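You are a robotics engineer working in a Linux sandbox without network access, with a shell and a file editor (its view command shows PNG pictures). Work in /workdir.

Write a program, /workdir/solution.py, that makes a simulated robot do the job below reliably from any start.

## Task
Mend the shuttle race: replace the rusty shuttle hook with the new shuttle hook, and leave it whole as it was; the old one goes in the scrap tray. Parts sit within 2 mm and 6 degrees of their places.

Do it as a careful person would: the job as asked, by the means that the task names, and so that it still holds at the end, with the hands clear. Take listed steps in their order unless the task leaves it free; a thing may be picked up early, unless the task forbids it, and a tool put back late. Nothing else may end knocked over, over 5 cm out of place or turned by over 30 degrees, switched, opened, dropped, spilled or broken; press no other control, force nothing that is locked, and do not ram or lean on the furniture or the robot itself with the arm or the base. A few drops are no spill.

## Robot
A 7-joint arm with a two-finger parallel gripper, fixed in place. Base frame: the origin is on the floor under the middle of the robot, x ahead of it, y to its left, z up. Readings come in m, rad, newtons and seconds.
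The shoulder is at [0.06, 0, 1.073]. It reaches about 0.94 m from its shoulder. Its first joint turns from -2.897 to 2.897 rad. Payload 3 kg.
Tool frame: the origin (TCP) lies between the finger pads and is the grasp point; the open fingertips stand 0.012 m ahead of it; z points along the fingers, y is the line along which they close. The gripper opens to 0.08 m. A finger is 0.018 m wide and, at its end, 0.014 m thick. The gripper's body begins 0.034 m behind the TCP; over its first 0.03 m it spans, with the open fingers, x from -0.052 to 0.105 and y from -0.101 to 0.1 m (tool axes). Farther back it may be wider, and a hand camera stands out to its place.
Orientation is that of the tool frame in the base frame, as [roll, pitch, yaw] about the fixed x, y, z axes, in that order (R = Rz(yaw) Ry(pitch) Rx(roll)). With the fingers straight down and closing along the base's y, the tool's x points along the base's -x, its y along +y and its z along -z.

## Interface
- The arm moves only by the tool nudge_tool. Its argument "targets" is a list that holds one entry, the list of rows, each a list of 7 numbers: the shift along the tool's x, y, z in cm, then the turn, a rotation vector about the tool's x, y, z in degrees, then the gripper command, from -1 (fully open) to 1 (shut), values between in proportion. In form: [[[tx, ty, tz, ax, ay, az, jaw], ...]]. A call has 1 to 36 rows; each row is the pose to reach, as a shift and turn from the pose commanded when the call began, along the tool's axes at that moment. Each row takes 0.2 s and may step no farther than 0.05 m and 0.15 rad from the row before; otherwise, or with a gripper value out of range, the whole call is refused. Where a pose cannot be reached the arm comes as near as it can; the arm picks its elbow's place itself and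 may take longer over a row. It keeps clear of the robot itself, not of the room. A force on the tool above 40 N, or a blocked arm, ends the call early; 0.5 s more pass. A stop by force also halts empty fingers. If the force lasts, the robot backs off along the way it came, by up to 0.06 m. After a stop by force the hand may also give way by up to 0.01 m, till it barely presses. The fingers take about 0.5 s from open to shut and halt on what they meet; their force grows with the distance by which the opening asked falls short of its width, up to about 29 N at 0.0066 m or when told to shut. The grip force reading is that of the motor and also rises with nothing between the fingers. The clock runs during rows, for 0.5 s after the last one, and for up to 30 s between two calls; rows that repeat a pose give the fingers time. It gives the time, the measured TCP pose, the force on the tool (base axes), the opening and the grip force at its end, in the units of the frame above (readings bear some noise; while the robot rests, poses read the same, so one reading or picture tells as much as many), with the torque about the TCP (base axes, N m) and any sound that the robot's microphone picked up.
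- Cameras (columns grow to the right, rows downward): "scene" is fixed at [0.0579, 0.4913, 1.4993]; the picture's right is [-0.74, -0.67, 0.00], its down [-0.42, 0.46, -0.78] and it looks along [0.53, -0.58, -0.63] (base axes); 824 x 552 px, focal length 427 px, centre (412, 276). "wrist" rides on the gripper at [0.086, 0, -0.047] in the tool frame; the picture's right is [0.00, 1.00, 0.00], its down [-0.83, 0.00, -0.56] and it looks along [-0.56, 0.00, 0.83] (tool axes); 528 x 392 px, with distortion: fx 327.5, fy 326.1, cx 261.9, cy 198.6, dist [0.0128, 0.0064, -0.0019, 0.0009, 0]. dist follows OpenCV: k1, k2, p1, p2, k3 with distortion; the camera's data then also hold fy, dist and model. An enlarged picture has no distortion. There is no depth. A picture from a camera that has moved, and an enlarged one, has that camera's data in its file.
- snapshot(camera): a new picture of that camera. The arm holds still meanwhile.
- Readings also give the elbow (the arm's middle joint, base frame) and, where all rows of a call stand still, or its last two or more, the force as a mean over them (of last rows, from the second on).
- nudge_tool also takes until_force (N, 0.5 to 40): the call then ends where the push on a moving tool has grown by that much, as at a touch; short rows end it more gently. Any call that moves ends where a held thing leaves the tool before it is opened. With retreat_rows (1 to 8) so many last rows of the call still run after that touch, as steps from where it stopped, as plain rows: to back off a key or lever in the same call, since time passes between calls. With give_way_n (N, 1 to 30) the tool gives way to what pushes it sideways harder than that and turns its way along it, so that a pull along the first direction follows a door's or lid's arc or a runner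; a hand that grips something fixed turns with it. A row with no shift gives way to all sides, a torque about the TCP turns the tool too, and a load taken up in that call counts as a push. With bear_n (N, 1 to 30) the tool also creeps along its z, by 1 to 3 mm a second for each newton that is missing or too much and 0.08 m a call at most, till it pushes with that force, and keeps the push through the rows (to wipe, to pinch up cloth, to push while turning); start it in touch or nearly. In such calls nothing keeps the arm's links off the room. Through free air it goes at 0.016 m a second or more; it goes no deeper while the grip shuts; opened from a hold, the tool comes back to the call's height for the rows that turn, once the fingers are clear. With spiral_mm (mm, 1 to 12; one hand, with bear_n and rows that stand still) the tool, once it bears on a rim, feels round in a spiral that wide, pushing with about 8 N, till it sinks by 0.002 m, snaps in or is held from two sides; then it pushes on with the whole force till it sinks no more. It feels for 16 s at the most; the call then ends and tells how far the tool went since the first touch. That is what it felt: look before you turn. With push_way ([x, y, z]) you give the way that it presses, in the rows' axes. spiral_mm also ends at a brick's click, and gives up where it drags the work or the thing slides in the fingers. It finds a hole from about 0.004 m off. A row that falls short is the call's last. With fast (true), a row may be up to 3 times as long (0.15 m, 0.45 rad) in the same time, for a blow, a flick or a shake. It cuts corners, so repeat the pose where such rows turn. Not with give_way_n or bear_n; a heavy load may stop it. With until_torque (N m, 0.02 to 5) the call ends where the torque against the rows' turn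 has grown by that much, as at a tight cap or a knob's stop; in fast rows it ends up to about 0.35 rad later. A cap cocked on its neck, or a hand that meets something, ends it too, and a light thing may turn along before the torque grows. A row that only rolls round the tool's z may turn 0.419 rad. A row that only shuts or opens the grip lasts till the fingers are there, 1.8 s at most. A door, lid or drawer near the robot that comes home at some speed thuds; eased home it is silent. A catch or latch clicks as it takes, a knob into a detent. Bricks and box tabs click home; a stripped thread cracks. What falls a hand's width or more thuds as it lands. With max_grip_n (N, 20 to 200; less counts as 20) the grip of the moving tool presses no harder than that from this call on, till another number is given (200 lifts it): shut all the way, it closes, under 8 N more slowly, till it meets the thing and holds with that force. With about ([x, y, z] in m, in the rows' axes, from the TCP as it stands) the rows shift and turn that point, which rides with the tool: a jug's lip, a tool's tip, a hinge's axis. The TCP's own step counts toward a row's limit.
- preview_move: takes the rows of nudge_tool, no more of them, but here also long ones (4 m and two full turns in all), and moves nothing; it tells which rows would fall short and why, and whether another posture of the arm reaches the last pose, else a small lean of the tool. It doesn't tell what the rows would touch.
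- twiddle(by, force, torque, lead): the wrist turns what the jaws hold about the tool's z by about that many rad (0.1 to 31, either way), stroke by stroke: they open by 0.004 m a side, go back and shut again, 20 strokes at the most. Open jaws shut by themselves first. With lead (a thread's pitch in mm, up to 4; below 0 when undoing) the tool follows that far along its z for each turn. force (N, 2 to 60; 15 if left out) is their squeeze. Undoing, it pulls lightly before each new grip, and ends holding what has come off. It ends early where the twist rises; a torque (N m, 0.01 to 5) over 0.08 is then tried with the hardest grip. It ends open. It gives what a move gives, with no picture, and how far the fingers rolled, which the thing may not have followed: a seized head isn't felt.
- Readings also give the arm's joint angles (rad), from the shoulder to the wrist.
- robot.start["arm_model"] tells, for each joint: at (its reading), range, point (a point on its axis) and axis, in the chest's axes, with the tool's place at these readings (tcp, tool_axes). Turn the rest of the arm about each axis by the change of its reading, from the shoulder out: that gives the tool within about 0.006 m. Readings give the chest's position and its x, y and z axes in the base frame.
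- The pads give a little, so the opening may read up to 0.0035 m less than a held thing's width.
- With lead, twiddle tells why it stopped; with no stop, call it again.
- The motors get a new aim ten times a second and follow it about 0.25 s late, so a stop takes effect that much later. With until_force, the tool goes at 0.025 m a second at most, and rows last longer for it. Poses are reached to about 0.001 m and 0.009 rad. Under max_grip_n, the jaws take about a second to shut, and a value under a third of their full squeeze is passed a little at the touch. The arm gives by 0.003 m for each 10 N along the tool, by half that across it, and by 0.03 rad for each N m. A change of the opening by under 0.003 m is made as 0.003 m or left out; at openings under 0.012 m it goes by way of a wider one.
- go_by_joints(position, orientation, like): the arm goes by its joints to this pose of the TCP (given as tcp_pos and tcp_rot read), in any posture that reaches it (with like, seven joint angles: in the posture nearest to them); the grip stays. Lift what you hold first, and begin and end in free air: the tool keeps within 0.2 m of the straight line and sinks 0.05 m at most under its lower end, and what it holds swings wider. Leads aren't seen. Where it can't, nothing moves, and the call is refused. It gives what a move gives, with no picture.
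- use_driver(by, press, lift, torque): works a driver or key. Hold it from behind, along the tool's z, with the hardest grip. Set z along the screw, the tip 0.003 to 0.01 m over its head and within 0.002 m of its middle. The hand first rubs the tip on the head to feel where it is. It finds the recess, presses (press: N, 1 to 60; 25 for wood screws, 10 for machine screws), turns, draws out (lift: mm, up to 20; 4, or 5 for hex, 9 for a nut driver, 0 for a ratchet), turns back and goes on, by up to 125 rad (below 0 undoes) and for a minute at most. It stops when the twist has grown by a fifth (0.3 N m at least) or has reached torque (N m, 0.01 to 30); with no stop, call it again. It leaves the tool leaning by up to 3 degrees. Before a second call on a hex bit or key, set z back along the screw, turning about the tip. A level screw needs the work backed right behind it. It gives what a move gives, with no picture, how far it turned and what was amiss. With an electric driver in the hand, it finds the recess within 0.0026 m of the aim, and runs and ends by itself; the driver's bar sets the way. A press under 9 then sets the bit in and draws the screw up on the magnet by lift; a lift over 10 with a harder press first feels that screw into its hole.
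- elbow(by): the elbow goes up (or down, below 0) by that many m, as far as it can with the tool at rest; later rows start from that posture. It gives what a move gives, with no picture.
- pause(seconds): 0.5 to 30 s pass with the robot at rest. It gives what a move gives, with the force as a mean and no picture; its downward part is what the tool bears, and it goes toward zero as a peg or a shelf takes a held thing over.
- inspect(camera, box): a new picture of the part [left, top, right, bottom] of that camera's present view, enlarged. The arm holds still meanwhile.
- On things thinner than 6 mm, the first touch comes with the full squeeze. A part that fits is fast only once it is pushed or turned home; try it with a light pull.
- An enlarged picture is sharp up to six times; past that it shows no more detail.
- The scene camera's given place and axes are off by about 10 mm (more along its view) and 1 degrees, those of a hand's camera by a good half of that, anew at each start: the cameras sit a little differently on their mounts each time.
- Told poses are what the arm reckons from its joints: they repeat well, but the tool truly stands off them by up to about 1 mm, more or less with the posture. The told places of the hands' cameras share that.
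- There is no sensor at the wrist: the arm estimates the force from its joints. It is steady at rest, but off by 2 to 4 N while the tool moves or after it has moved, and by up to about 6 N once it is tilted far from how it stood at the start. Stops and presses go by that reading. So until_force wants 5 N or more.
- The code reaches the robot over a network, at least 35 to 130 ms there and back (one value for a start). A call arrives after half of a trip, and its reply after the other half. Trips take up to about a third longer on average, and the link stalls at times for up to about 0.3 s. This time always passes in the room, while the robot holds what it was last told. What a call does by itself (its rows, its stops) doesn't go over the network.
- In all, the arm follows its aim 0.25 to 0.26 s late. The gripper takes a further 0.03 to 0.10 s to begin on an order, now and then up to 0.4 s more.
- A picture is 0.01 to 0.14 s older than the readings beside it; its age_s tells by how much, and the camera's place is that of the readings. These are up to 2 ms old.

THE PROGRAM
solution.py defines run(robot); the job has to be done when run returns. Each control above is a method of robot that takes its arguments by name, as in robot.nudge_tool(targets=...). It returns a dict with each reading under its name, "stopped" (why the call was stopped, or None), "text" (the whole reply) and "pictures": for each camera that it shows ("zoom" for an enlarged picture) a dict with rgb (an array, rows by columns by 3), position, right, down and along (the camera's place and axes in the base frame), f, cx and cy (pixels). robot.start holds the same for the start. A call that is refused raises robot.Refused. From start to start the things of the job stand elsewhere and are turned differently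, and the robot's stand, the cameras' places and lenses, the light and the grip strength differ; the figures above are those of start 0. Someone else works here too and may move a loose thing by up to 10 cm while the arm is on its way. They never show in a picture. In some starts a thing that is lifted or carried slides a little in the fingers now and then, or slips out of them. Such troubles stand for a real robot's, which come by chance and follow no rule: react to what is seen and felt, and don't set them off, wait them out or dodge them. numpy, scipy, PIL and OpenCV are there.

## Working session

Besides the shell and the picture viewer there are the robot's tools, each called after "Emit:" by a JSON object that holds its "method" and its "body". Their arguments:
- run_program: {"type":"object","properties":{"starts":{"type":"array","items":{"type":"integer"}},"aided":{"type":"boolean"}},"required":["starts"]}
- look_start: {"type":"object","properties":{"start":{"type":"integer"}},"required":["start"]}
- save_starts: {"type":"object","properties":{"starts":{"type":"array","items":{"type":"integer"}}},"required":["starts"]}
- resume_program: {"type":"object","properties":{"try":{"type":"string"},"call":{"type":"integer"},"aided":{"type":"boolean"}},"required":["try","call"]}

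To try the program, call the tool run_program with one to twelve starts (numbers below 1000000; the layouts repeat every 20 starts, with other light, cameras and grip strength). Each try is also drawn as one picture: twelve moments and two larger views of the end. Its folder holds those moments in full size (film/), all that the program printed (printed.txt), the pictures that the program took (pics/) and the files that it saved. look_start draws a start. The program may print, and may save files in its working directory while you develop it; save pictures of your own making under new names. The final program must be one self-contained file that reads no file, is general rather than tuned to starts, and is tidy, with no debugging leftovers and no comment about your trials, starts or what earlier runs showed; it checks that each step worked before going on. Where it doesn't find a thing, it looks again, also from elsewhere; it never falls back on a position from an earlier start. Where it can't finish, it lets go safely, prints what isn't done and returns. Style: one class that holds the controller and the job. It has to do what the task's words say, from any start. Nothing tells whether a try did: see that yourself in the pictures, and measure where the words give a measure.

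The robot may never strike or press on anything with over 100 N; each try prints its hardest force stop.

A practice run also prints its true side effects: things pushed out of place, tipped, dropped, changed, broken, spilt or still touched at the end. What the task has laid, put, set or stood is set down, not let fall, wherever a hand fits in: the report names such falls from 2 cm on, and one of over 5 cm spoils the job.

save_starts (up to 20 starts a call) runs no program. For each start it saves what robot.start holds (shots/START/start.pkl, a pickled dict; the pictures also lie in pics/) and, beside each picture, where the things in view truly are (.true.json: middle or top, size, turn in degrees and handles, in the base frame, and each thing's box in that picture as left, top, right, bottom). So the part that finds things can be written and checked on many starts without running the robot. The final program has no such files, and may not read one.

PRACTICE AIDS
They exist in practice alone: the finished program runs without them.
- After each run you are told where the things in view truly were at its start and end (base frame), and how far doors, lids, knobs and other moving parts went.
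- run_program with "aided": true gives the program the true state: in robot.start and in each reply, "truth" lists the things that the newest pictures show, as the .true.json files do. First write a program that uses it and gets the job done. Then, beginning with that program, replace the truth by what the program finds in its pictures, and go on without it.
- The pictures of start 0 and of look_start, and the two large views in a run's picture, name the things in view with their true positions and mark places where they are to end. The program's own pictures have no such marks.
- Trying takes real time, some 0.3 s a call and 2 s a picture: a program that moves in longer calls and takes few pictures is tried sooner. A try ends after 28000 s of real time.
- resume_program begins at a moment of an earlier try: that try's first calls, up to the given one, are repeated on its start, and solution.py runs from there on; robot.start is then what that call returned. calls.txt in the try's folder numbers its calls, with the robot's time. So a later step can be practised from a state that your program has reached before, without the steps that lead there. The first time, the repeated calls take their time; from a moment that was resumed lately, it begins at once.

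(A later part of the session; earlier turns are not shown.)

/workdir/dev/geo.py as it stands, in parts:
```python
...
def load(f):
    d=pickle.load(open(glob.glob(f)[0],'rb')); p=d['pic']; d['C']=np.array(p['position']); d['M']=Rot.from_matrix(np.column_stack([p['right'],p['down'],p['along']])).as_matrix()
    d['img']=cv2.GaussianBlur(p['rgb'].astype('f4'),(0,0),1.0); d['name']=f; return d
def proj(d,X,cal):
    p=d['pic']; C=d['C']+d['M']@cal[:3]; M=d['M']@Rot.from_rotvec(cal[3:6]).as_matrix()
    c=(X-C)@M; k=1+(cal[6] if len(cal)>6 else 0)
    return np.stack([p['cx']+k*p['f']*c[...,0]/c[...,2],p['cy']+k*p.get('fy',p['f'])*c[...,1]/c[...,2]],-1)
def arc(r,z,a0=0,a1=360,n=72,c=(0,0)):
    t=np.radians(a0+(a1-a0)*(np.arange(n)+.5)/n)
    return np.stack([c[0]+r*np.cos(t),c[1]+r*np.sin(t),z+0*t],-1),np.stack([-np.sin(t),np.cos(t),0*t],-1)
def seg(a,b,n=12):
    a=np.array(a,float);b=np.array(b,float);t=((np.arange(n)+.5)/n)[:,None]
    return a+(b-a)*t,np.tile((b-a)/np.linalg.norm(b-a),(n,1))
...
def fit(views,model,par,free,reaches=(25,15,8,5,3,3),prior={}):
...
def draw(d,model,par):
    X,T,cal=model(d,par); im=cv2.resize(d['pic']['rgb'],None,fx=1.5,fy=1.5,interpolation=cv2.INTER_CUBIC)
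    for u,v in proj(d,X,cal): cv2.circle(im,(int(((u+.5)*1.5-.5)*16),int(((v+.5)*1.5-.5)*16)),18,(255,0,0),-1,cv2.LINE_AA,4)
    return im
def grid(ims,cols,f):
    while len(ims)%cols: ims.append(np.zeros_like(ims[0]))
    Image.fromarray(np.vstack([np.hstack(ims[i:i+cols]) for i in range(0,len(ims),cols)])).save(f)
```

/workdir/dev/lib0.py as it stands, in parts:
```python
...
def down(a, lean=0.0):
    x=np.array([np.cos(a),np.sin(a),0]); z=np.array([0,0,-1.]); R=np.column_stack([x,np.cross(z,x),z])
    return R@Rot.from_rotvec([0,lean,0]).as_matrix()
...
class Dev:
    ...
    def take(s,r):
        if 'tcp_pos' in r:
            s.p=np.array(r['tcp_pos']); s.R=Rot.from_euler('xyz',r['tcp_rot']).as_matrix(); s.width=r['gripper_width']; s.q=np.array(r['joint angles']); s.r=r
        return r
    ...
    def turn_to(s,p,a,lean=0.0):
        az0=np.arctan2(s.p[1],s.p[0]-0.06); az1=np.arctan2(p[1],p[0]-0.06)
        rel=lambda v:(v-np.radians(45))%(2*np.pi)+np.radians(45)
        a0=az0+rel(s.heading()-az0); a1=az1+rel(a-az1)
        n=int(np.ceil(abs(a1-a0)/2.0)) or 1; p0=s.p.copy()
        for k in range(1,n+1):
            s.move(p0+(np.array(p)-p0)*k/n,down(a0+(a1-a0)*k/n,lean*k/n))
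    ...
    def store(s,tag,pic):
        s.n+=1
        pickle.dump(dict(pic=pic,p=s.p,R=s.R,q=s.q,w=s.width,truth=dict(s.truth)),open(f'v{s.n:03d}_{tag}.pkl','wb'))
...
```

View /workdir/dev/a.png

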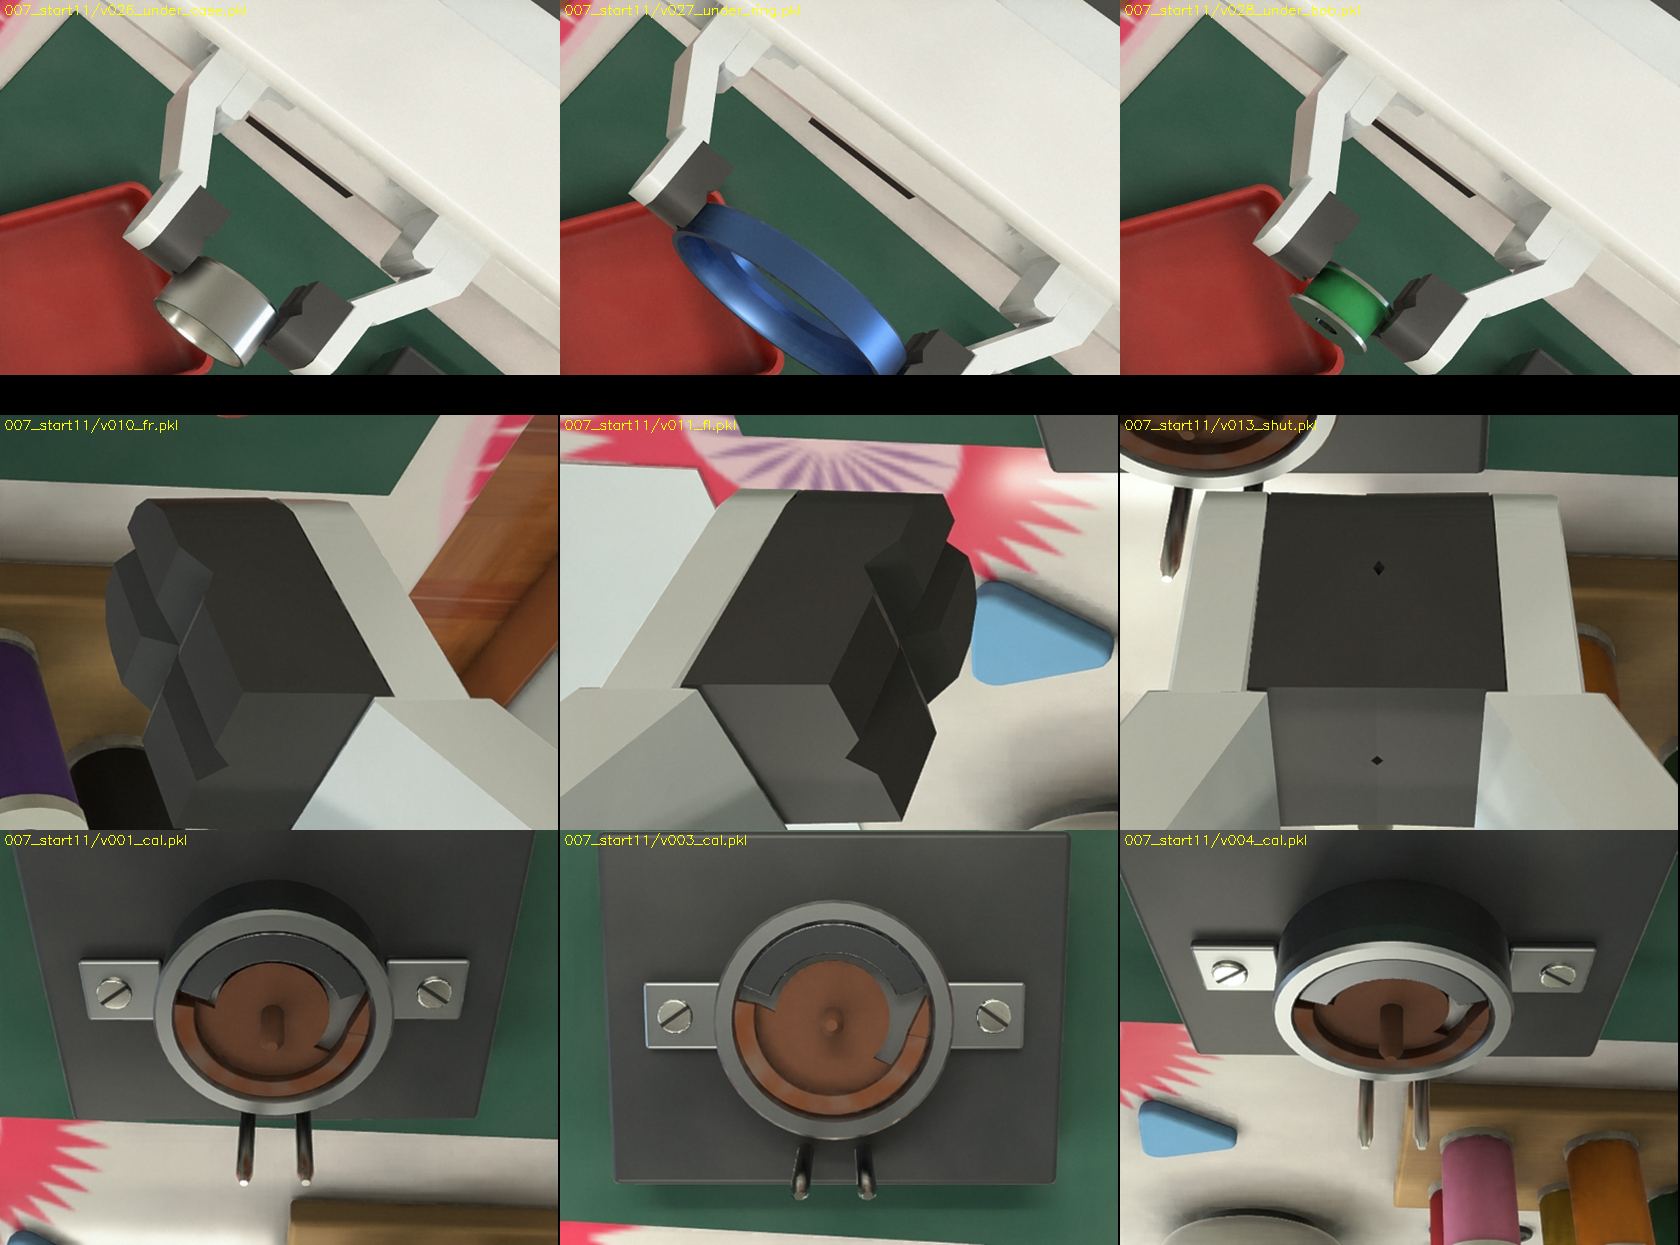

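```bash
cd /workdir/dev; cat > g2.py <<'E'
from geo import *
V=[load(f'../runs/007_start11/v00{k}*') for k in range(1,10)]
def place(L,x,y,psi,z=777):
    X=np.vstack([l[0] for l in L]);T=np.vstack([l[1] for l in L]); R=Rot.from_rotvec([0,0,np.radians(psi)]).as_matrix()
    return (X@R.T+[x,y,z])/1e3,T@R.T
def calv(p): return np.array([p['c0']/1e3,p['c1']/1e3,p['c2']/1e3,p['c3']/100,p['c4']/100,p['c5']/100,p['cf']/100])
def model(d,p):
    L=[arc(p['ri'],p['z'])]
    for s in (1,-1):
        L+=[seg((s*p['ex'],-7,p['ez']),(s*p['ex'],7,p['ez'])),seg((s*33,p['ey'],p['ez']),(s*43,p['ey'],p['ez'])),seg((s*33,-p['ey'],p['ez']),(s*43,-p['ey'],p['ez']))]
        L+=[arc(p['sr'],p['sz'],c=(s*p['sx'],0),n=20)]
        L+=[arc(p['pr'],p['pz'],c=(s*p['px'],p['py']),n=12)]
    X,T=place(L,p['x']+p.get(f'dx{d["i"]}',0),p['y']+p.get(f'dy{d["i"]}',0),p['psi'],777+p.get(f'dz{d["i"]}',0))
    return X,T,calv(p)
for i,d in enumerate(V): d['i']=i
par=dict(c0=1,c1=3,c2=0,c3=0,c4=0,c5=0,cf=0,ri=21.7,z=41,x=118,y=700.7,psi=93,ex=46,ey=8,ez=22,sr=4,sz=23.5,sx=38,pr=1,pz=55,px=6.5,py=34)
pr={**{f'c{i}':(0,1) for i in range(3)},**{f'c{i}':(0,.2) for i in range(3,6)}}
if __name__=='__main__':
    m0=lambda d,p:(lambda r:(r[0][:72],r[1][:72],r[2]))(model(d,p))
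    par=fit(V,m0,par,['c0','c1','c2','c3','c4','c5','z','x','y'],prior=pr,reaches=(12,8,5))
    print({k:round(float(v),2) for k,v in par.items()})
    grid([draw(V[i],model,par) for i in (0,2,3,4)],2,'a.png')
E
python3 g2.py
```

```text
mad 0.3396366965202939 654
{'c0': 1.12, 'c1': 4.96, 'c2': 2.85, 'c3': 0.25, 'c4': 0.32, 'c5': -0.33, 'cf': 0.0, 'ri': 21.7, 'z': 41.35, 'x': 116.63, 'y': 700.81, 'psi': 93.0, 'ex': 46.0, 'ey': 8.0, 'ez': 22.0, 'sr': 4.0, 'sz': 23.5, 'sx': 38.0, 'pr': 1.0, 'pz': 55.0, 'px': 6.5, 'py': 34.0}
```

View /workdir/dev/a.png

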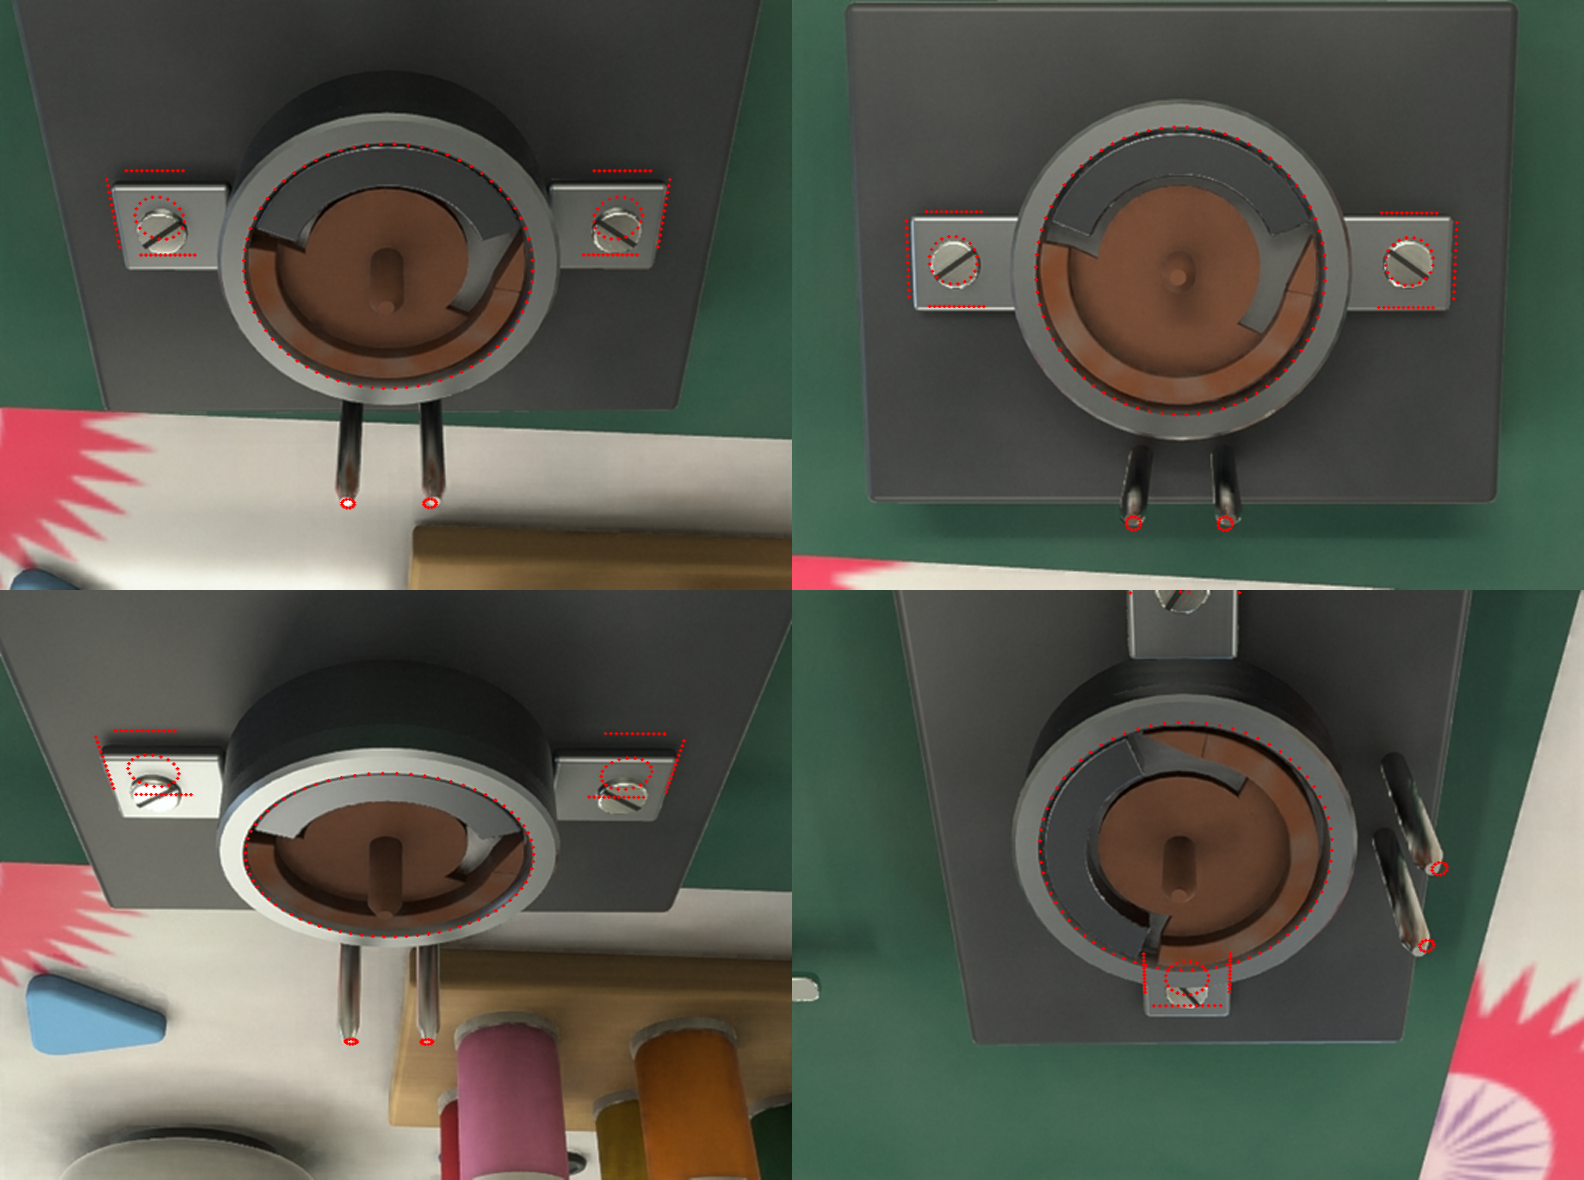

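```bash
cd /workdir/dev; cat > g3.py <<'E'
from g2 import *
par.update(c0=1.12,c1=4.96,c2=2.85,c3=.25,c4=.32,c5=-.33,z=41.35,x=116.63,y=700.81,ez=26,sz=27.5,ex=44,sx=37,py=33.5)
F=['c0','c1','c2','c3','c4','c5','x','y','psi','ri','z','ex','ey','ez','sr','sz','sx','pr','pz','px','py']
par=fit(V,model,par,F,prior=pr,reaches=(8,5,4,3))
show=lambda p:print({k:round(float(v),2) for k,v in p.items()})
show(par)
D=[f'd{a}{i}' for i in range(9) for a in 'xyz']
par.update({k:0 for k in D}); pr2=dict(pr,**{k:(0,0.03) for k in D})
par=fit(V,model,par,F+D+['cf'],prior=pr2,reaches=(4,3,3))
show(par); pickle.dump(par,open('par3.pkl','wb'))
grid([draw(V[i],model,par) for i in (0,2,6,4)],2,'a.png')
E
python3 g3.py
```

```text
mad 0.41137921647334136 1791
{'c0': 1.22, 'c1': 5.09, 'c2': 1.55, 'c3': 0.31, 'c4': 0.28, 'c5': -0.39, 'cf': 0.0, 'ri': 21.87, 'z': 41.34, 'x': 116.56, 'y': 700.78, 'psi': 93.2, 'ex': 44.42, 'ey': 7.85, 'ez': 26.68, 'sr': 4.06, 'sz': 27.63, 'sx': 37.03, 'pr': 0.91, 'pz': 55.51, 'px': 6.99, 'py': 33.43}
mad 0.2973976066658125 1821
{'c0': 1.13, 'c1': 4.74, 'c2': 1.84, 'c3': 0.36, 'c4': 0.29, 'c5': -0.74, 'cf': 0.79, 'ri': 21.72, 'z': 41.07, 'x': 116.89, 'y': 700.82, 'psi': 93.42, 'ex': 44.01, 'ey': 7.78, 'ez': 26.53, 'sr': 4.03, 'sz': 27.34, 'sx': 36.8, 'pr': 0.91, 'pz': 55.07, 'px': 6.97, 'py': 33.17, 'dx0': 0.0, 'dy0': -0.0, 'dz0': 0.01, 'dx1': -0.0, 'dy1': -0.0, 'dz1': 0.0, 'dx2': 0.0, 'dy2': 0.02, 'dz2': -0.0, 'dx3': 0.0, 'dy3': 0.29, 'dz3': 0.0, 'dx4': -0.0, 'dy4': 0.09, 'dz4': -0.0, 'dx5': -0.22, 'dy5': -0.45, 'dz5': -0.0, 'dx6': 0.0, 'dy6': 0.0, 'dz6': -0.84, 'dx7': -0.0, 'dy7': -0.12, 'dz7': -1.27, 'dx8': 0.36, 'dy8': -0.0, 'dz8': -0.84}
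```

View /workdir/dev/a.png

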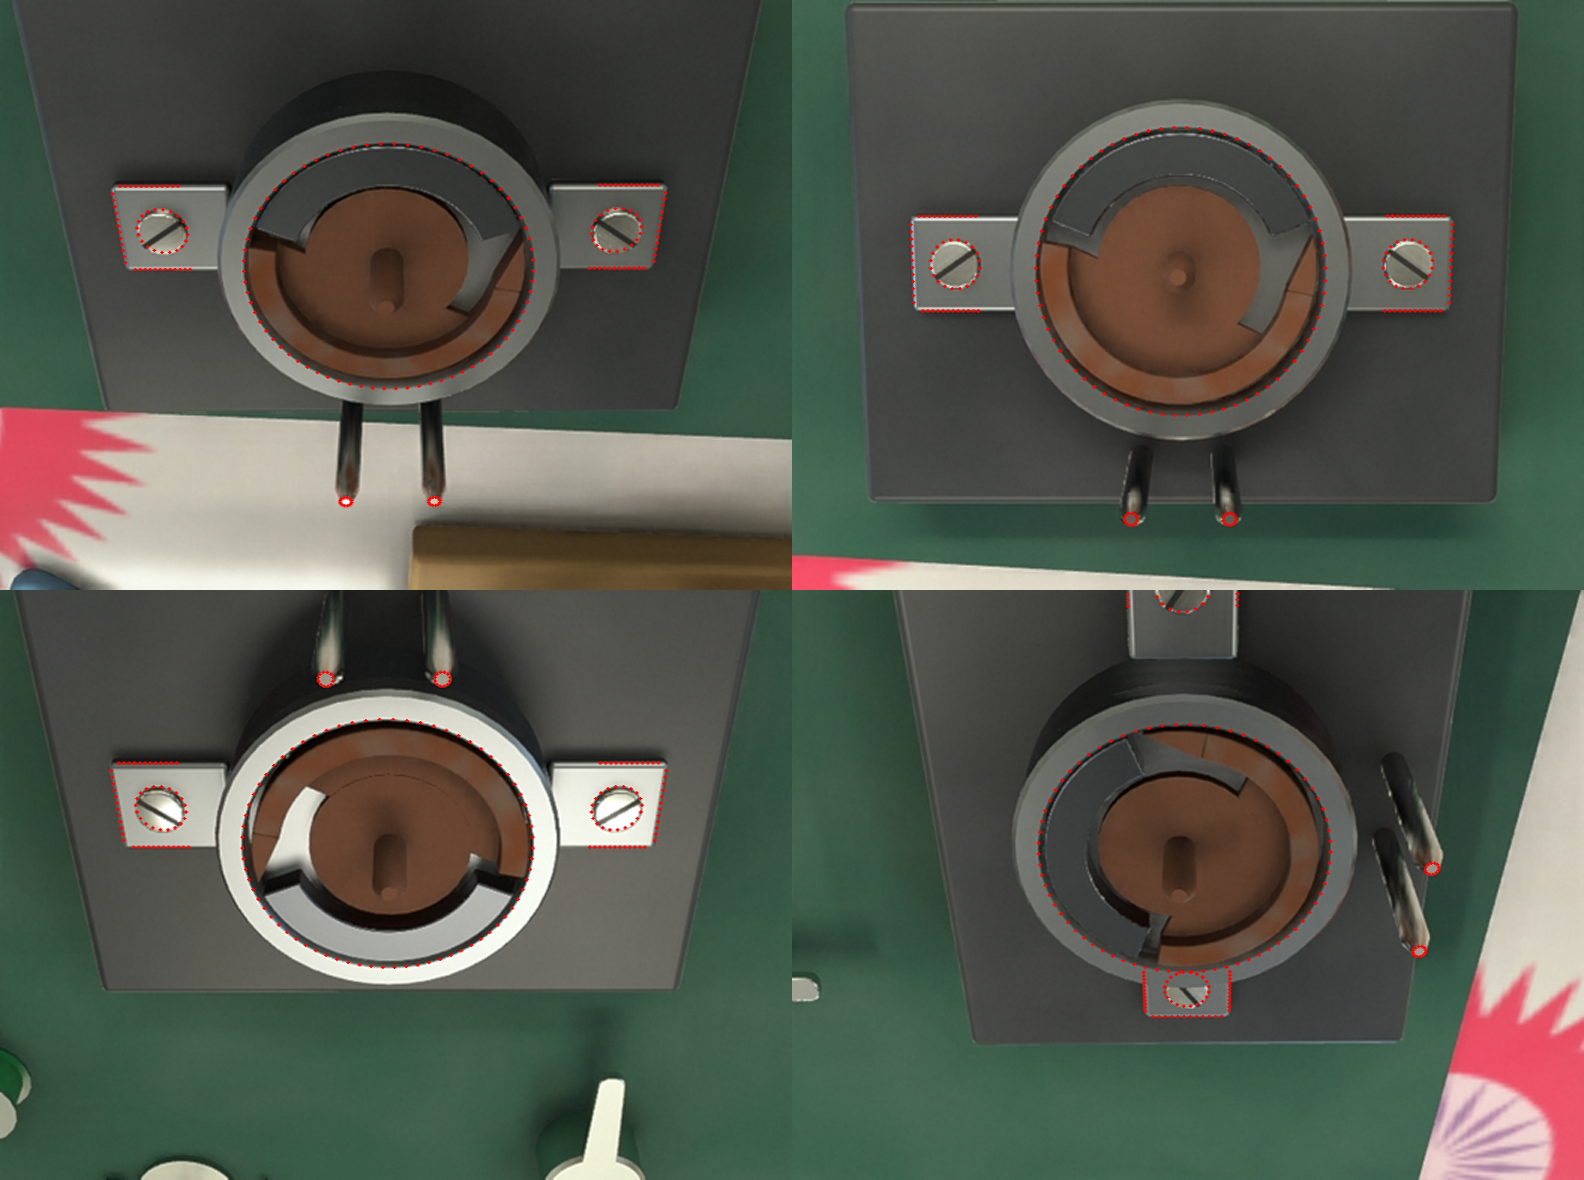

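```bash
cd /workdir/dev; sed -i "s/p\['cx'\]+k/p['cx']-.5+k/; s/p\['cy'\]+k/p['cy']-.5+k/" geo.py; python3 g3.py; cat > g4.py <<'E'
from geo import *
V=[load(f'../runs/007_start11/v0{k}*') for k in ('11','10','13')]+[load('../runs/005_start11/v007*')]
ims=[]
for d in V:
    im=cv2.resize(d['pic']['rgb'],None,fx=1.5,fy=1.5,interpolation=cv2.INTER_CUBIC)[:588]
    im=(255*(im/255.)**0.7).astype('u1')
    for k in range(0,528,50): im[::6,int(k*1.5)]=(255,255,0); cv2.putText(im,str(k),(int(k*1.5),12),0,.4,(255,255,0))
    for k in range(0,392,50): im[int(k*1.5),::6]=(255,255,0); cv2.putText(im,str(k),(0,int(k*1.5)),0,.4,(255,255,0))
    ims.append(im); print(d['w'],d['pic']['f'],d['pic']['rgb'].shape)
grid(ims,2,'a.png')
E
python3 g4.py
```

```text
mad 0.4127397870575205 1791
{'c0': 1.12, 'c1': 4.98, 'c2': 1.54, 'c3': 0.31, 'c4': 0.27, 'c5': -0.44, 'cf': 0.0, 'ri': 21.88, 'z': 41.35, 'x': 116.56, 'y': 700.78, 'psi': 93.23, 'ex': 44.42, 'ey': 7.86, 'ez': 26.69, 'sr': 4.06, 'sz': 27.65, 'sx': 37.02, 'pr': 0.91, 'pz': 55.5, 'px': 6.99, 'py': 33.44}
mad 0.28423431158187173 1821
{'c0': 1.03, 'c1': 4.62, 'c2': 1.78, 'c3': 0.36, 'c4': 0.29, 'c5': -0.77, 'cf': 0.91, 'ri': 21.7, 'z': 41.07, 'x': 116.9, 'y': 700.82, 'psi': 93.45, 'ex': 43.98, 'ey': 7.78, 'ez': 26.57, 'sr': 4.02, 'sz': 27.37, 'sx': 36.74, 'pr': 0.9, 'pz': 55.06, 'px': 6.96, 'py': 33.15, 'dx0': 0.0, 'dy0': -0.0, 'dz0': 0.01, 'dx1': -0.0, 'dy1': -0.0, 'dz1': 0.0, 'dx2': -0.0, 'dy2': 0.02, 'dz2': 0.0, 'dx3': 0.01, 'dy3': 0.29, 'dz3': -0.0, 'dx4': -0.0, 'dy4': 0.09, 'dz4': -0.0, 'dx5': -0.23, 'dy5': -0.45, 'dz5': -0.0, 'dx6': -0.0, 'dy6': 0.01, 'dz6': -0.83, 'dx7': -0.0, 'dy7': -0.11, 'dz7': -1.27, 'dx8': 0.01, 'dy8': -0.01, 'dz8': -0.56}
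0.0799 1126.0 (393, 528, 3)
0.0799 1126.0 (393, 528, 3)
0.0 1126.8 (393, 528, 3)
0.0239 658.0 (393, 528, 3)
```

View /workdir/dev/a.png

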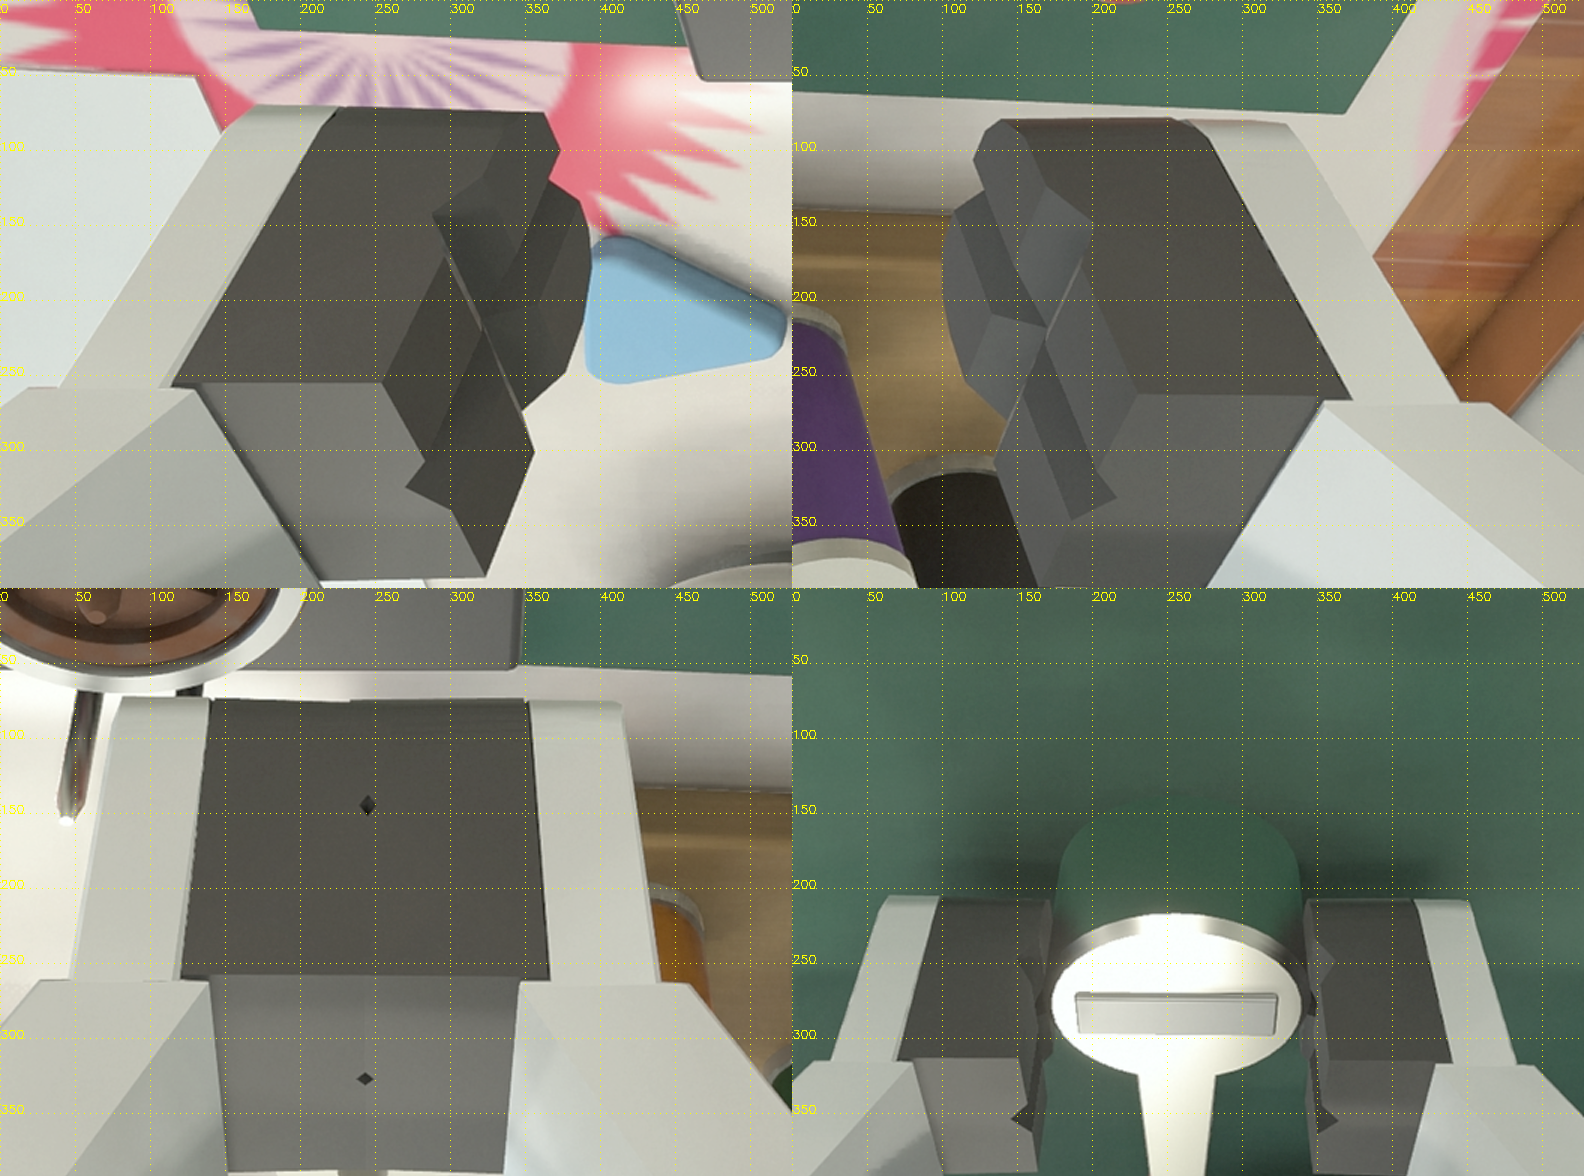

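```bash
cd /workdir/dev; cat > g5.py <<'E'
from g2 import *
par=pickle.load(open('par3.pkl','rb'))
V=[load(f'../runs/007_start11/v0{k}*') for k in ('11','10','13')]+[load('../runs/005_start11/v007*'),load('../runs/006_start11/v006*'),load('../runs/006_start11/v003*')]
for d in V:
    print(np.round(d['R'].T@(d['C']-d['p']),4), np.round(Rot.from_matrix(d['R'].T@d['M']).as_euler('xyz',degrees=True),2))
def tri(pts):
    def res(X):
        o=[]
        for d,s,uv in pts:
            o.append(proj(d,d['p']+d['R']@((X+[0,s*d['w']*500,0])/1e3),calv(par))-uv)
        return np.concatenate(o)
    r=least_squares(res,[8.,0,0]); print(np.round(r.x,2),np.round(r.fun,1))
L,R,S=V[:3]
for a,b in (((114,256),(120,259)),((130,259),(139,262)),((210,90),(138,90)),((213,386),(153,388)),((270,325),(238,327)),((288,143),(239,144))): tri([(L,-1,a),(S,-1,b)])
for a,b in (((374,266),(366,260)),((355,267),(346,262)),((281,96),(354,92)),((215,331),(249,327)),((201,148),(251,144))): tri([(R,1,a),(S,1,b)])
E
python3 g5.py
```

```text
[ 0.0865 -0.0002 -0.047 ] [-3.423e+01  4.000e-02  9.015e+01]
[ 0.0862 -0.0003 -0.047 ] [-3.426e+01  2.000e-02  9.011e+01]
[ 0.0855 -0.0008 -0.0472] [-3.431e+01  6.000e-02  9.004e+01]
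[ 0.0857 -0.0008 -0.0472] [-3.433e+01 -4.000e-02  8.994e+01]
[ 0.0855 -0.0004 -0.0471] [-34.3   -0.    90.01]
[ 0.0857 -0.0003 -0.0474] [-3.424e+01  7.000e-02  8.999e+01]
[10.04 -8.83 -5.86] [ 0.1  7.8 -0.1 -7.8]
[10.22 -7.55 -6.17] [ 0.1  7.8 -0.1 -7.8]
[10.14 -8.89  7.43] [ 0.1  6.  -0.1 -5.9]
[-6.43 -7.44 -6.09] [ 0.1  6.5 -0.1 -6.5]
[ 1.35 -1.14 -5.71] [ 0.1  6.8 -0.1 -6.8]
[ 9.85 -1.19  3.01] [ 0.1  6.5 -0.1 -6.5]
[11.46  7.19 -6.91] [-0.1  4.6  0.1 -4.6]
[11.47  5.9  -7.02] [-0.1  5.1  0.1 -5.1]
[11.19  7.29  6.45] [-0.1  5.1  0.1 -5. ]
[ 2.4  -0.34 -6.38] [-0.1  5.1  0.1 -5.1]
[10.94 -0.3   2.12] [-0.1  5.2  0.1 -5.2]
```

```bash
cd /workdir; python3 - <<'E'
import pickle,numpy as np
from scipy.spatial.transform import Rotation as Rot
for s in range(0,20,2):
    d=pickle.load(open(f'shots/{s}/start.pkl','rb')); p=d['pictures']['wrist']; R=Rot.from_euler('xyz',d['tcp_rot']).as_matrix()
    M=np.column_stack([p['right'],p['down'],p['along']])
    print(s,np.round(R.T@(p['position']-d['tcp_pos'])*1e3,2),np.round(Rot.from_matrix(R.T@M).as_euler('xyz',degrees=True),2),p['f'],p['fy'],p['cx'],p['cy'],p['dist'][:2])
E
cat > dev/e5.py <<'E'
def run(robot):
    s=Dev(robot); s.jaw=-1
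    b=s.truth['race block']; B=np.array([*b['centre'][:2],0.82]); psi=np.radians(b['yaw'])
    a=psi-np.pi/2; R=down(a); T=np.array([B[0],B[1],0.9])
    s.turn_to(T+[0,0,0.03],a)
    rng=np.random.default_rng(0)
    def e(): return f"{s.r['time']:.1f} "+str(np.round((s.p-T)*1e3,1))+str(np.round(np.degrees(Rot.from_matrix(s.R@R.T).as_rotvec()),2))
    cmd=[s.p.copy(),s.R.copy()]
    def go(p,n,hold=0,**kw):
        d=cmd[1].T@(p-cmd[0]); w=Rot.from_matrix(cmd[1].T@R).as_rotvec()
        rows=[[*map(float,d*100*min(k/n,1)),*map(float,np.degrees(w)*min(k/n,1)),-1.0] for k in range(1,n+1+hold)]
        s.take(robot.nudge_tool(targets=[rows],**kw)); cmd[0]=np.array(p); cmd[1]=R
    for n,hold,kw in ((1,0,{}),(4,0,{}),(10,0,{}),(20,0,{}),(4,5,{}),(10,0,dict(until_force=8))):
        for rep in range(3):
            go(T+[0,0,0.02],2); go(T,n,hold,**kw); o=[e()]
            for k in range(2): s.take(robot.pause(seconds=0.5)); o.append(e())
            print(n,hold,kw,' | '.join(o))
E
cat dev/lib0.py dev/e5.py > solution.py
```

```text
0 [ 86.11  -0.26 -47.17] [-3.420e+01 -1.000e-02  8.996e+01] 327.5 326.1 261.9 198.6 [0.0128 0.0064]
2 [ 86.41   0.49 -47.17] [-3.420e+01 -6.000e-02  8.995e+01] 327.5 326.1 261.9 198.6 [0.0128 0.0064]
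4 [ 85.3   -0.63 -47.3 ] [-34.04  -0.    89.92] 327.5 326.1 261.9 198.6 [0.0128 0.0064]
6 [ 85.5    0.36 -47.4 ] [-3.429e+01 -5.000e-02  9.002e+01] 327.5 326.1 261.9 198.6 [0.0128 0.0064]
8 [ 85.8   -0.54 -47.2 ] [-34.14  -0.16  90.03] 327.5 326.1 261.9 198.6 [0.0128 0.0064]
10 [ 85.8   -0.53 -47.4 ] [-3.421e+01 -1.000e-02  9.005e+01] 327.5 326.1 261.9 198.6 [0.0128 0.0064]
12 [ 85.9   -0.68 -47.3 ] [-3.427e+01  4.000e-02  8.996e+01] 327.5 326.1 261.9 198.6 [0.0128 0.0064]
14 [ 85.8    0.49 -47.3 ] [-34.24  -0.09  89.96] 327.5 326.1 261.9 198.6 [0.0128 0.0064]
16 [ 8.53e+01  2.00e-02 -4.71e+01] [-34.15  -0.13  90.08] 327.5 326.1 261.9 198.6 [0.0128 0.0064]
18 [ 85.1   -0.72 -47.47] [-34.25  -0.09  89.92] 327.5 326.1 261.9 198.6 [0.0128 0.0064]
```

Emit:
{"method": "run_program", "body": {"starts": [5], "aided": true}}

```text
start 5: the program ran to its end; ended at 108 s after 74 calls; force stops 0; side effects: none; picture: runs/008_start5/film.png
truly, at the start (base frame, m): race block middle [0.105, 0.801, 0.804], turned 96.0 degrees; new shuttle hook middle [0.064, 0.67, 0.784], turned 61.0 degrees; race ring middle [0.105, 0.801, 0.816], turned 96.0 degrees; bobbin case middle [0.092, 0.8, 0.823], turned 96.0 degrees; rusty shuttle hook middle [0.1, 0.801, 0.82], turned 96.0 degrees; race scrap top [0.101, 0.567, 0.781], turned -170.0 degrees; scrap tray middle [0.101, 0.567, 0.787], turned -170.0 degrees
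truly, at the end (base frame, m): race block middle [0.105, 0.801, 0.804], turned 96.0 degrees; new shuttle hook middle [0.064, 0.67, 0.784], turned 61.0 degrees; race ring middle [0.105, 0.801, 0.816], turned 96.0 degrees; bobbin case middle [0.092, 0.8, 0.823], turned 96.0 degrees; rusty shuttle hook middle [0.1, 0.801, 0.82], turned 96.0 degrees; thread spool middle [-0.056, 0.712, 0.809], turned 18.0 degrees; tailor's chalk middle [-0.069, 0.83, 0.778], turned -70.0 degrees; thread spool middle [-0.056, 0.664, 0.809], turned -136.0 degrees; thread spool middle [-0.104, 0.712, 0.809], turned 135.0 degrees; thread spool middle [-0.104, 0.664, 0.809], turned -127.0 degrees; spool rack middle [-0.08, 0.64, 0.798], turned -90.0 degrees; button dish middle [-0.2, 0.81, 0.79], turned -90.0 degrees; leaflet middle [0.135, 1.134, 0.908], turned 89.0 degrees
  0.22  0.24  2.04 -0.07  0.9  -0.32] 
move [0.105 0.801 0.93 ] err mm [-0.5 -0.3 -0.1] deg [-0.08 -0.12 -0.1 ] F [-0.9, -0.7, -0.6] w 0.0802 q [ 1.37  1.17  0.41  0.61 -0.39  1.4  -1.64] 
1 0 {} 8.9 [1.2 1.  0.2][-0.01 -0.12 -0.21] | 10.0 [1.1 0.9 0.2][-0.01 -0.12 -0.21] | 11.1 [1.1 0.9 0.1][-0.01 -0.12 -0.21]
1 0 {} 12.9 [0.3 0.9 1.3][-0.01 -0.12 -0.21] | 14.0 [0.3 0.8 1. ][-0.01 -0.12 -0.21] | 15.1 [0.3 0.8 0.9][-0.01 -0.12 -0.21]
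1 0 {} 16.9 [0.3 0.8 0.8][-0.01 -0.12 -0.21] | 18.0 [0.4 0.7 0.4][-0.01 -0.12 -0.21] | 19.1 [0.4 0.7 0.4][-0.01 -0.12 -0.21]
4 0 {} 21.6 [0.8 0.5 0.7][-0.01 -0.12 -0.21] | 22.7 [0.8 0.5 0.5][-0.01 -0.12 -0.21] | 23.8 [0.8 0.5 0.5][-0.01 -0.12 -0.21]
4 0 {} 26.1 [0.8 0.2 0.9][-0.01 -0.12 -0.21] | 27.2 [0.8 0.1 0.5][-0.01 -0.12 -0.21] | 28.3 [0.8 0.1 0.5][-0.01 -0.12 -0.21]
4 0 {} 30.9 [0.1 0.6 0.6][-0.01 -0.12 -0.21] | 32.0 [0.3 0.6 0.7][-0.01 -0.12 -0.21] | 33.1 [0.3 0.6 0.6][-0.01 -0.12 -0.21]
10 0 {} 36.6 [0.3 0.5 0.7][-0.01 -0.12 -0.21] | 37.7 [0.2 0.5 1. ][-0.01 -0.12 -0.21] | 38.8 [0.2 0.5 1. ][-0.01 -0.12 -0.21]
10 0 {} 42.4 [0.2 0.3 0.6][-0.01 -0.12 -0.21] | 43.5 [0.2 0.3 1. ][-0.01 -0.12 -0.21] | 44.6 [0.1 0.3 0.9][-0.01 -0.12 -0.21]
10 0 {} 48.2 [0.4 0.6 0.8][-0.01 -0.12 -0.21] | 49.2 [0.5 0.6 0.8][-0.01 -0.12 -0.21] | 50.3 [0.5 0.6 0.8][-0.01 -0.12 -0.21]
20 0 {} 55.9 [0.6 0.3 0.6][-0.01 -0.12 -0.21] | 57.0 [0.5 0.4 0.8][-0.01 -0.12 -0.21] | 58.1 [0.5 0.4 0.8][-0.01 -0.12 -0.21]
20 0 {} 63.8 [0.5 0.8 0.6][-0.01 -0.12 -0.21] | 64.9 [0.5 0.8 0.8][-0.01 -0.12 -0.21] | 66.0 [0.5 0.8 0.7][-0.01 -0.12 -0.21]
20 0 {} 71.5 [0.6 0.7 0.1][-0.01 -0.12 -0.21] | 72.6 [0.6 0.7 0.3][-0.01 -0.12 -0.21] | 73.7 [0.6 0.7 0.3][-0.01 -0.12 -0.21]
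4 5 {} 77.1 [0.7 0.5 0.9][-0.01 -0.12 -0.21] | 78.2 [0.8 0.5 0.8][-0.01 -0.12 -0.21] | 79.3 [0.7 0.5 0.8][-0.01 -0.12 -0.21]
4 5 {} 82.7 [0.6 0.3 0.5][-0.01 -0.12 -0.21] | 83.7 [0.6 0.3 0.6][-0.01 -0.12 -0.21] | 84.8 [0.6 0.3 0.6][-0.01 -0.12 -0.21]
4 5 {} 88.2 [0.6 0.1 0.4][-0.01 -0.12 -0.21] | 89.3 [0.6 0.1 0.3][-0.01 -0.12 -0.21] | 90.4 [0.6 0.1 0.3][-0.01 -0.12 -0.21]
10 0 {'until_force': 8} 94.0 [1.  0.3 0.3][-0.01 -0.12 -0.21] | 95.0 [0.9 0.4 0.6][-0.01 -0.12 -0.21] | 96.1 [0.9 0.3 0.6][-0.01 -0.12 -0.21]
10 0 {'until_force': 8} 99.7 [1.2 0.5 0.4][-0.01 -0.12 -0.21] | 100.8 [1.2 0.6 0.7][-0.01 -0.12 -0.21] | 101.9 [1.2 0.6 0.6][-0.01 -0.12 -0.21]
10 0 {'until_force': 8} 105.5 [1.1 0.4 0.2][-0.01 -0.12 -0.21] | 106.6 [1.  0.4 0.5][-0.01 -0.12 -0.21] | 107.7 [1.  0.4 0.4][-0.01 -0.12 -0.21]
```

```bash
cd /workdir; cat > dev/e6.py <<'E'
def run(robot):
    s=Dev(robot); s.jaw=-1
    b=s.truth['race block']; B=np.array([*b['centre'][:2],0.82]); psi=np.radians(b['yaw'])
    a=psi-np.pi/2; R=down(a); T=np.array([B[0],B[1],0.89])
    s.turn_to(T,a); s.take(robot.pause(seconds=1))
    def shot():
        p=robot.inspect(camera='wrist',box=[162,130,362,280])['pictures']['zoom']; s.store('s',p)
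    shot(); shot(); shot()
    for ax,ds in ((0,[0.03]*5+[-0.03]*7),(1,[0.03]*4+[-0.03]*5),(2,[0.03]*3+[-0.03]*3)):
        for d in ds:
            row=[0.0]*6+[-1.0]; row[ax]=d
            s.take(robot.nudge_tool(targets=[[row]])); shot()
    for k in range(4):
        s.take(robot.nudge_tool(targets=[[[0,0,-2,0,0,0,-1]]])); s.take(robot.nudge_tool(targets=[[[0,0,1,0,0,0,-1],[0,0,2,0,0,0,-1]]])); shot(); s.take(robot.pause(seconds=0.5)); shot()
E
cat dev/lib0.py dev/e6.py > solution.py
```

```text
(no output)
```

Emit:
{"method": "run_program", "body": {"starts": [11], "aided": true}}

```text
start 11: the program ran to its end; ended at 44 s after 80 calls; force stops 0; side effects: none; picture: runs/009_start11/film.png
truly, at the start (base frame, m): race block middle [0.118, 0.701, 0.804], turned 93.0 degrees; new shuttle hook middle [0.253, 0.655, 0.784], turned -87.0 degrees; race ring middle [0.118, 0.701, 0.816], turned 93.0 degrees; bobbin case middle [0.106, 0.7, 0.823], turned 93.0 degrees; rusty shuttle hook middle [0.114, 0.7, 0.82], turned 93.0 degrees; race scrap top [0.151, 0.547, 0.781], turned -30.0 degrees; scrap tray middle [0.151, 0.547, 0.787], turned -30.0 degrees; thread spool middle [-0.006, 0.566, 0.809], turned -88.0 degrees; thread spool middle [-0.054, 0.518, 0.809], turned -9.0 degrees; thread spool middle [-0.006, 0.614, 0.809], turned -136.0 degrees; thread spool middle [-0.054, 0.566, 0.809], turned -171.0 degrees; spool rack middle [-0.03, 0.59, 0.798], turned -90.0 degrees
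truly, at the end (base frame, m): race block middle [0.118, 0.701, 0.804], turned 93.0 degrees; new shuttle hook middle [0.253, 0.655, 0.784], turned -87.0 degrees; race ring middle [0.118, 0.701, 0.816], turned 93.0 degrees; bobbin case middle [0.106, 0.7, 0.823], turned 93.0 degrees; rusty shuttle hook middle [0.114, 0.7, 0.82], turned 93.0 degrees; race scrap top [0.151, 0.547, 0.781], turned -30.0 degrees; thread spool middle [-0.006, 0.662, 0.809], turned 18.0 degrees; thread spool middle [-0.006, 0.614, 0.809], turned -136.0 degrees; scrap tray middle [0.151, 0.547, 0.787], turned -30.0 degrees; thread spool middle [-0.054, 0.662, 0.809], turned 135.0 degrees; tailor's chalk middle [-0.019, 0.78, 0.778], turned -70.0 degrees; thread spool middle [-0.006, 0.566, 0.809], turned -88.0 degrees; thread spool middle [-0.054, 0.614, 0.809], turned -127.0 degrees; spool rack middle [-0.03, 0.59, 0.798], turned -90.0 degrees; thread spool middle [-0.054, 0.566, 0.809], turned -171.0 degrees; thread spool middle [-0.054, 0.518, 0.809], turned -9.0 degrees
move [0.1776 0.5254 0.9656] err mm [0.3 0.3 0.1] deg [-0.    0.09 -0.12] F [-1.6, -1.0, -0.4] w 0.0799 q [ 1.29  0.11  0.06  2.22 -0.01  0.81 -0.24] 
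move [0.118 0.701 0.89 ] err mm [-0.2  0.2  0.2] deg [-0.09 -0.06  0.09] F [-1.1, -2.7, -0.3] w 0.0799 q [ 1.27  0.7   0.26  1.55 -0.21  0.92 -1.59]
```

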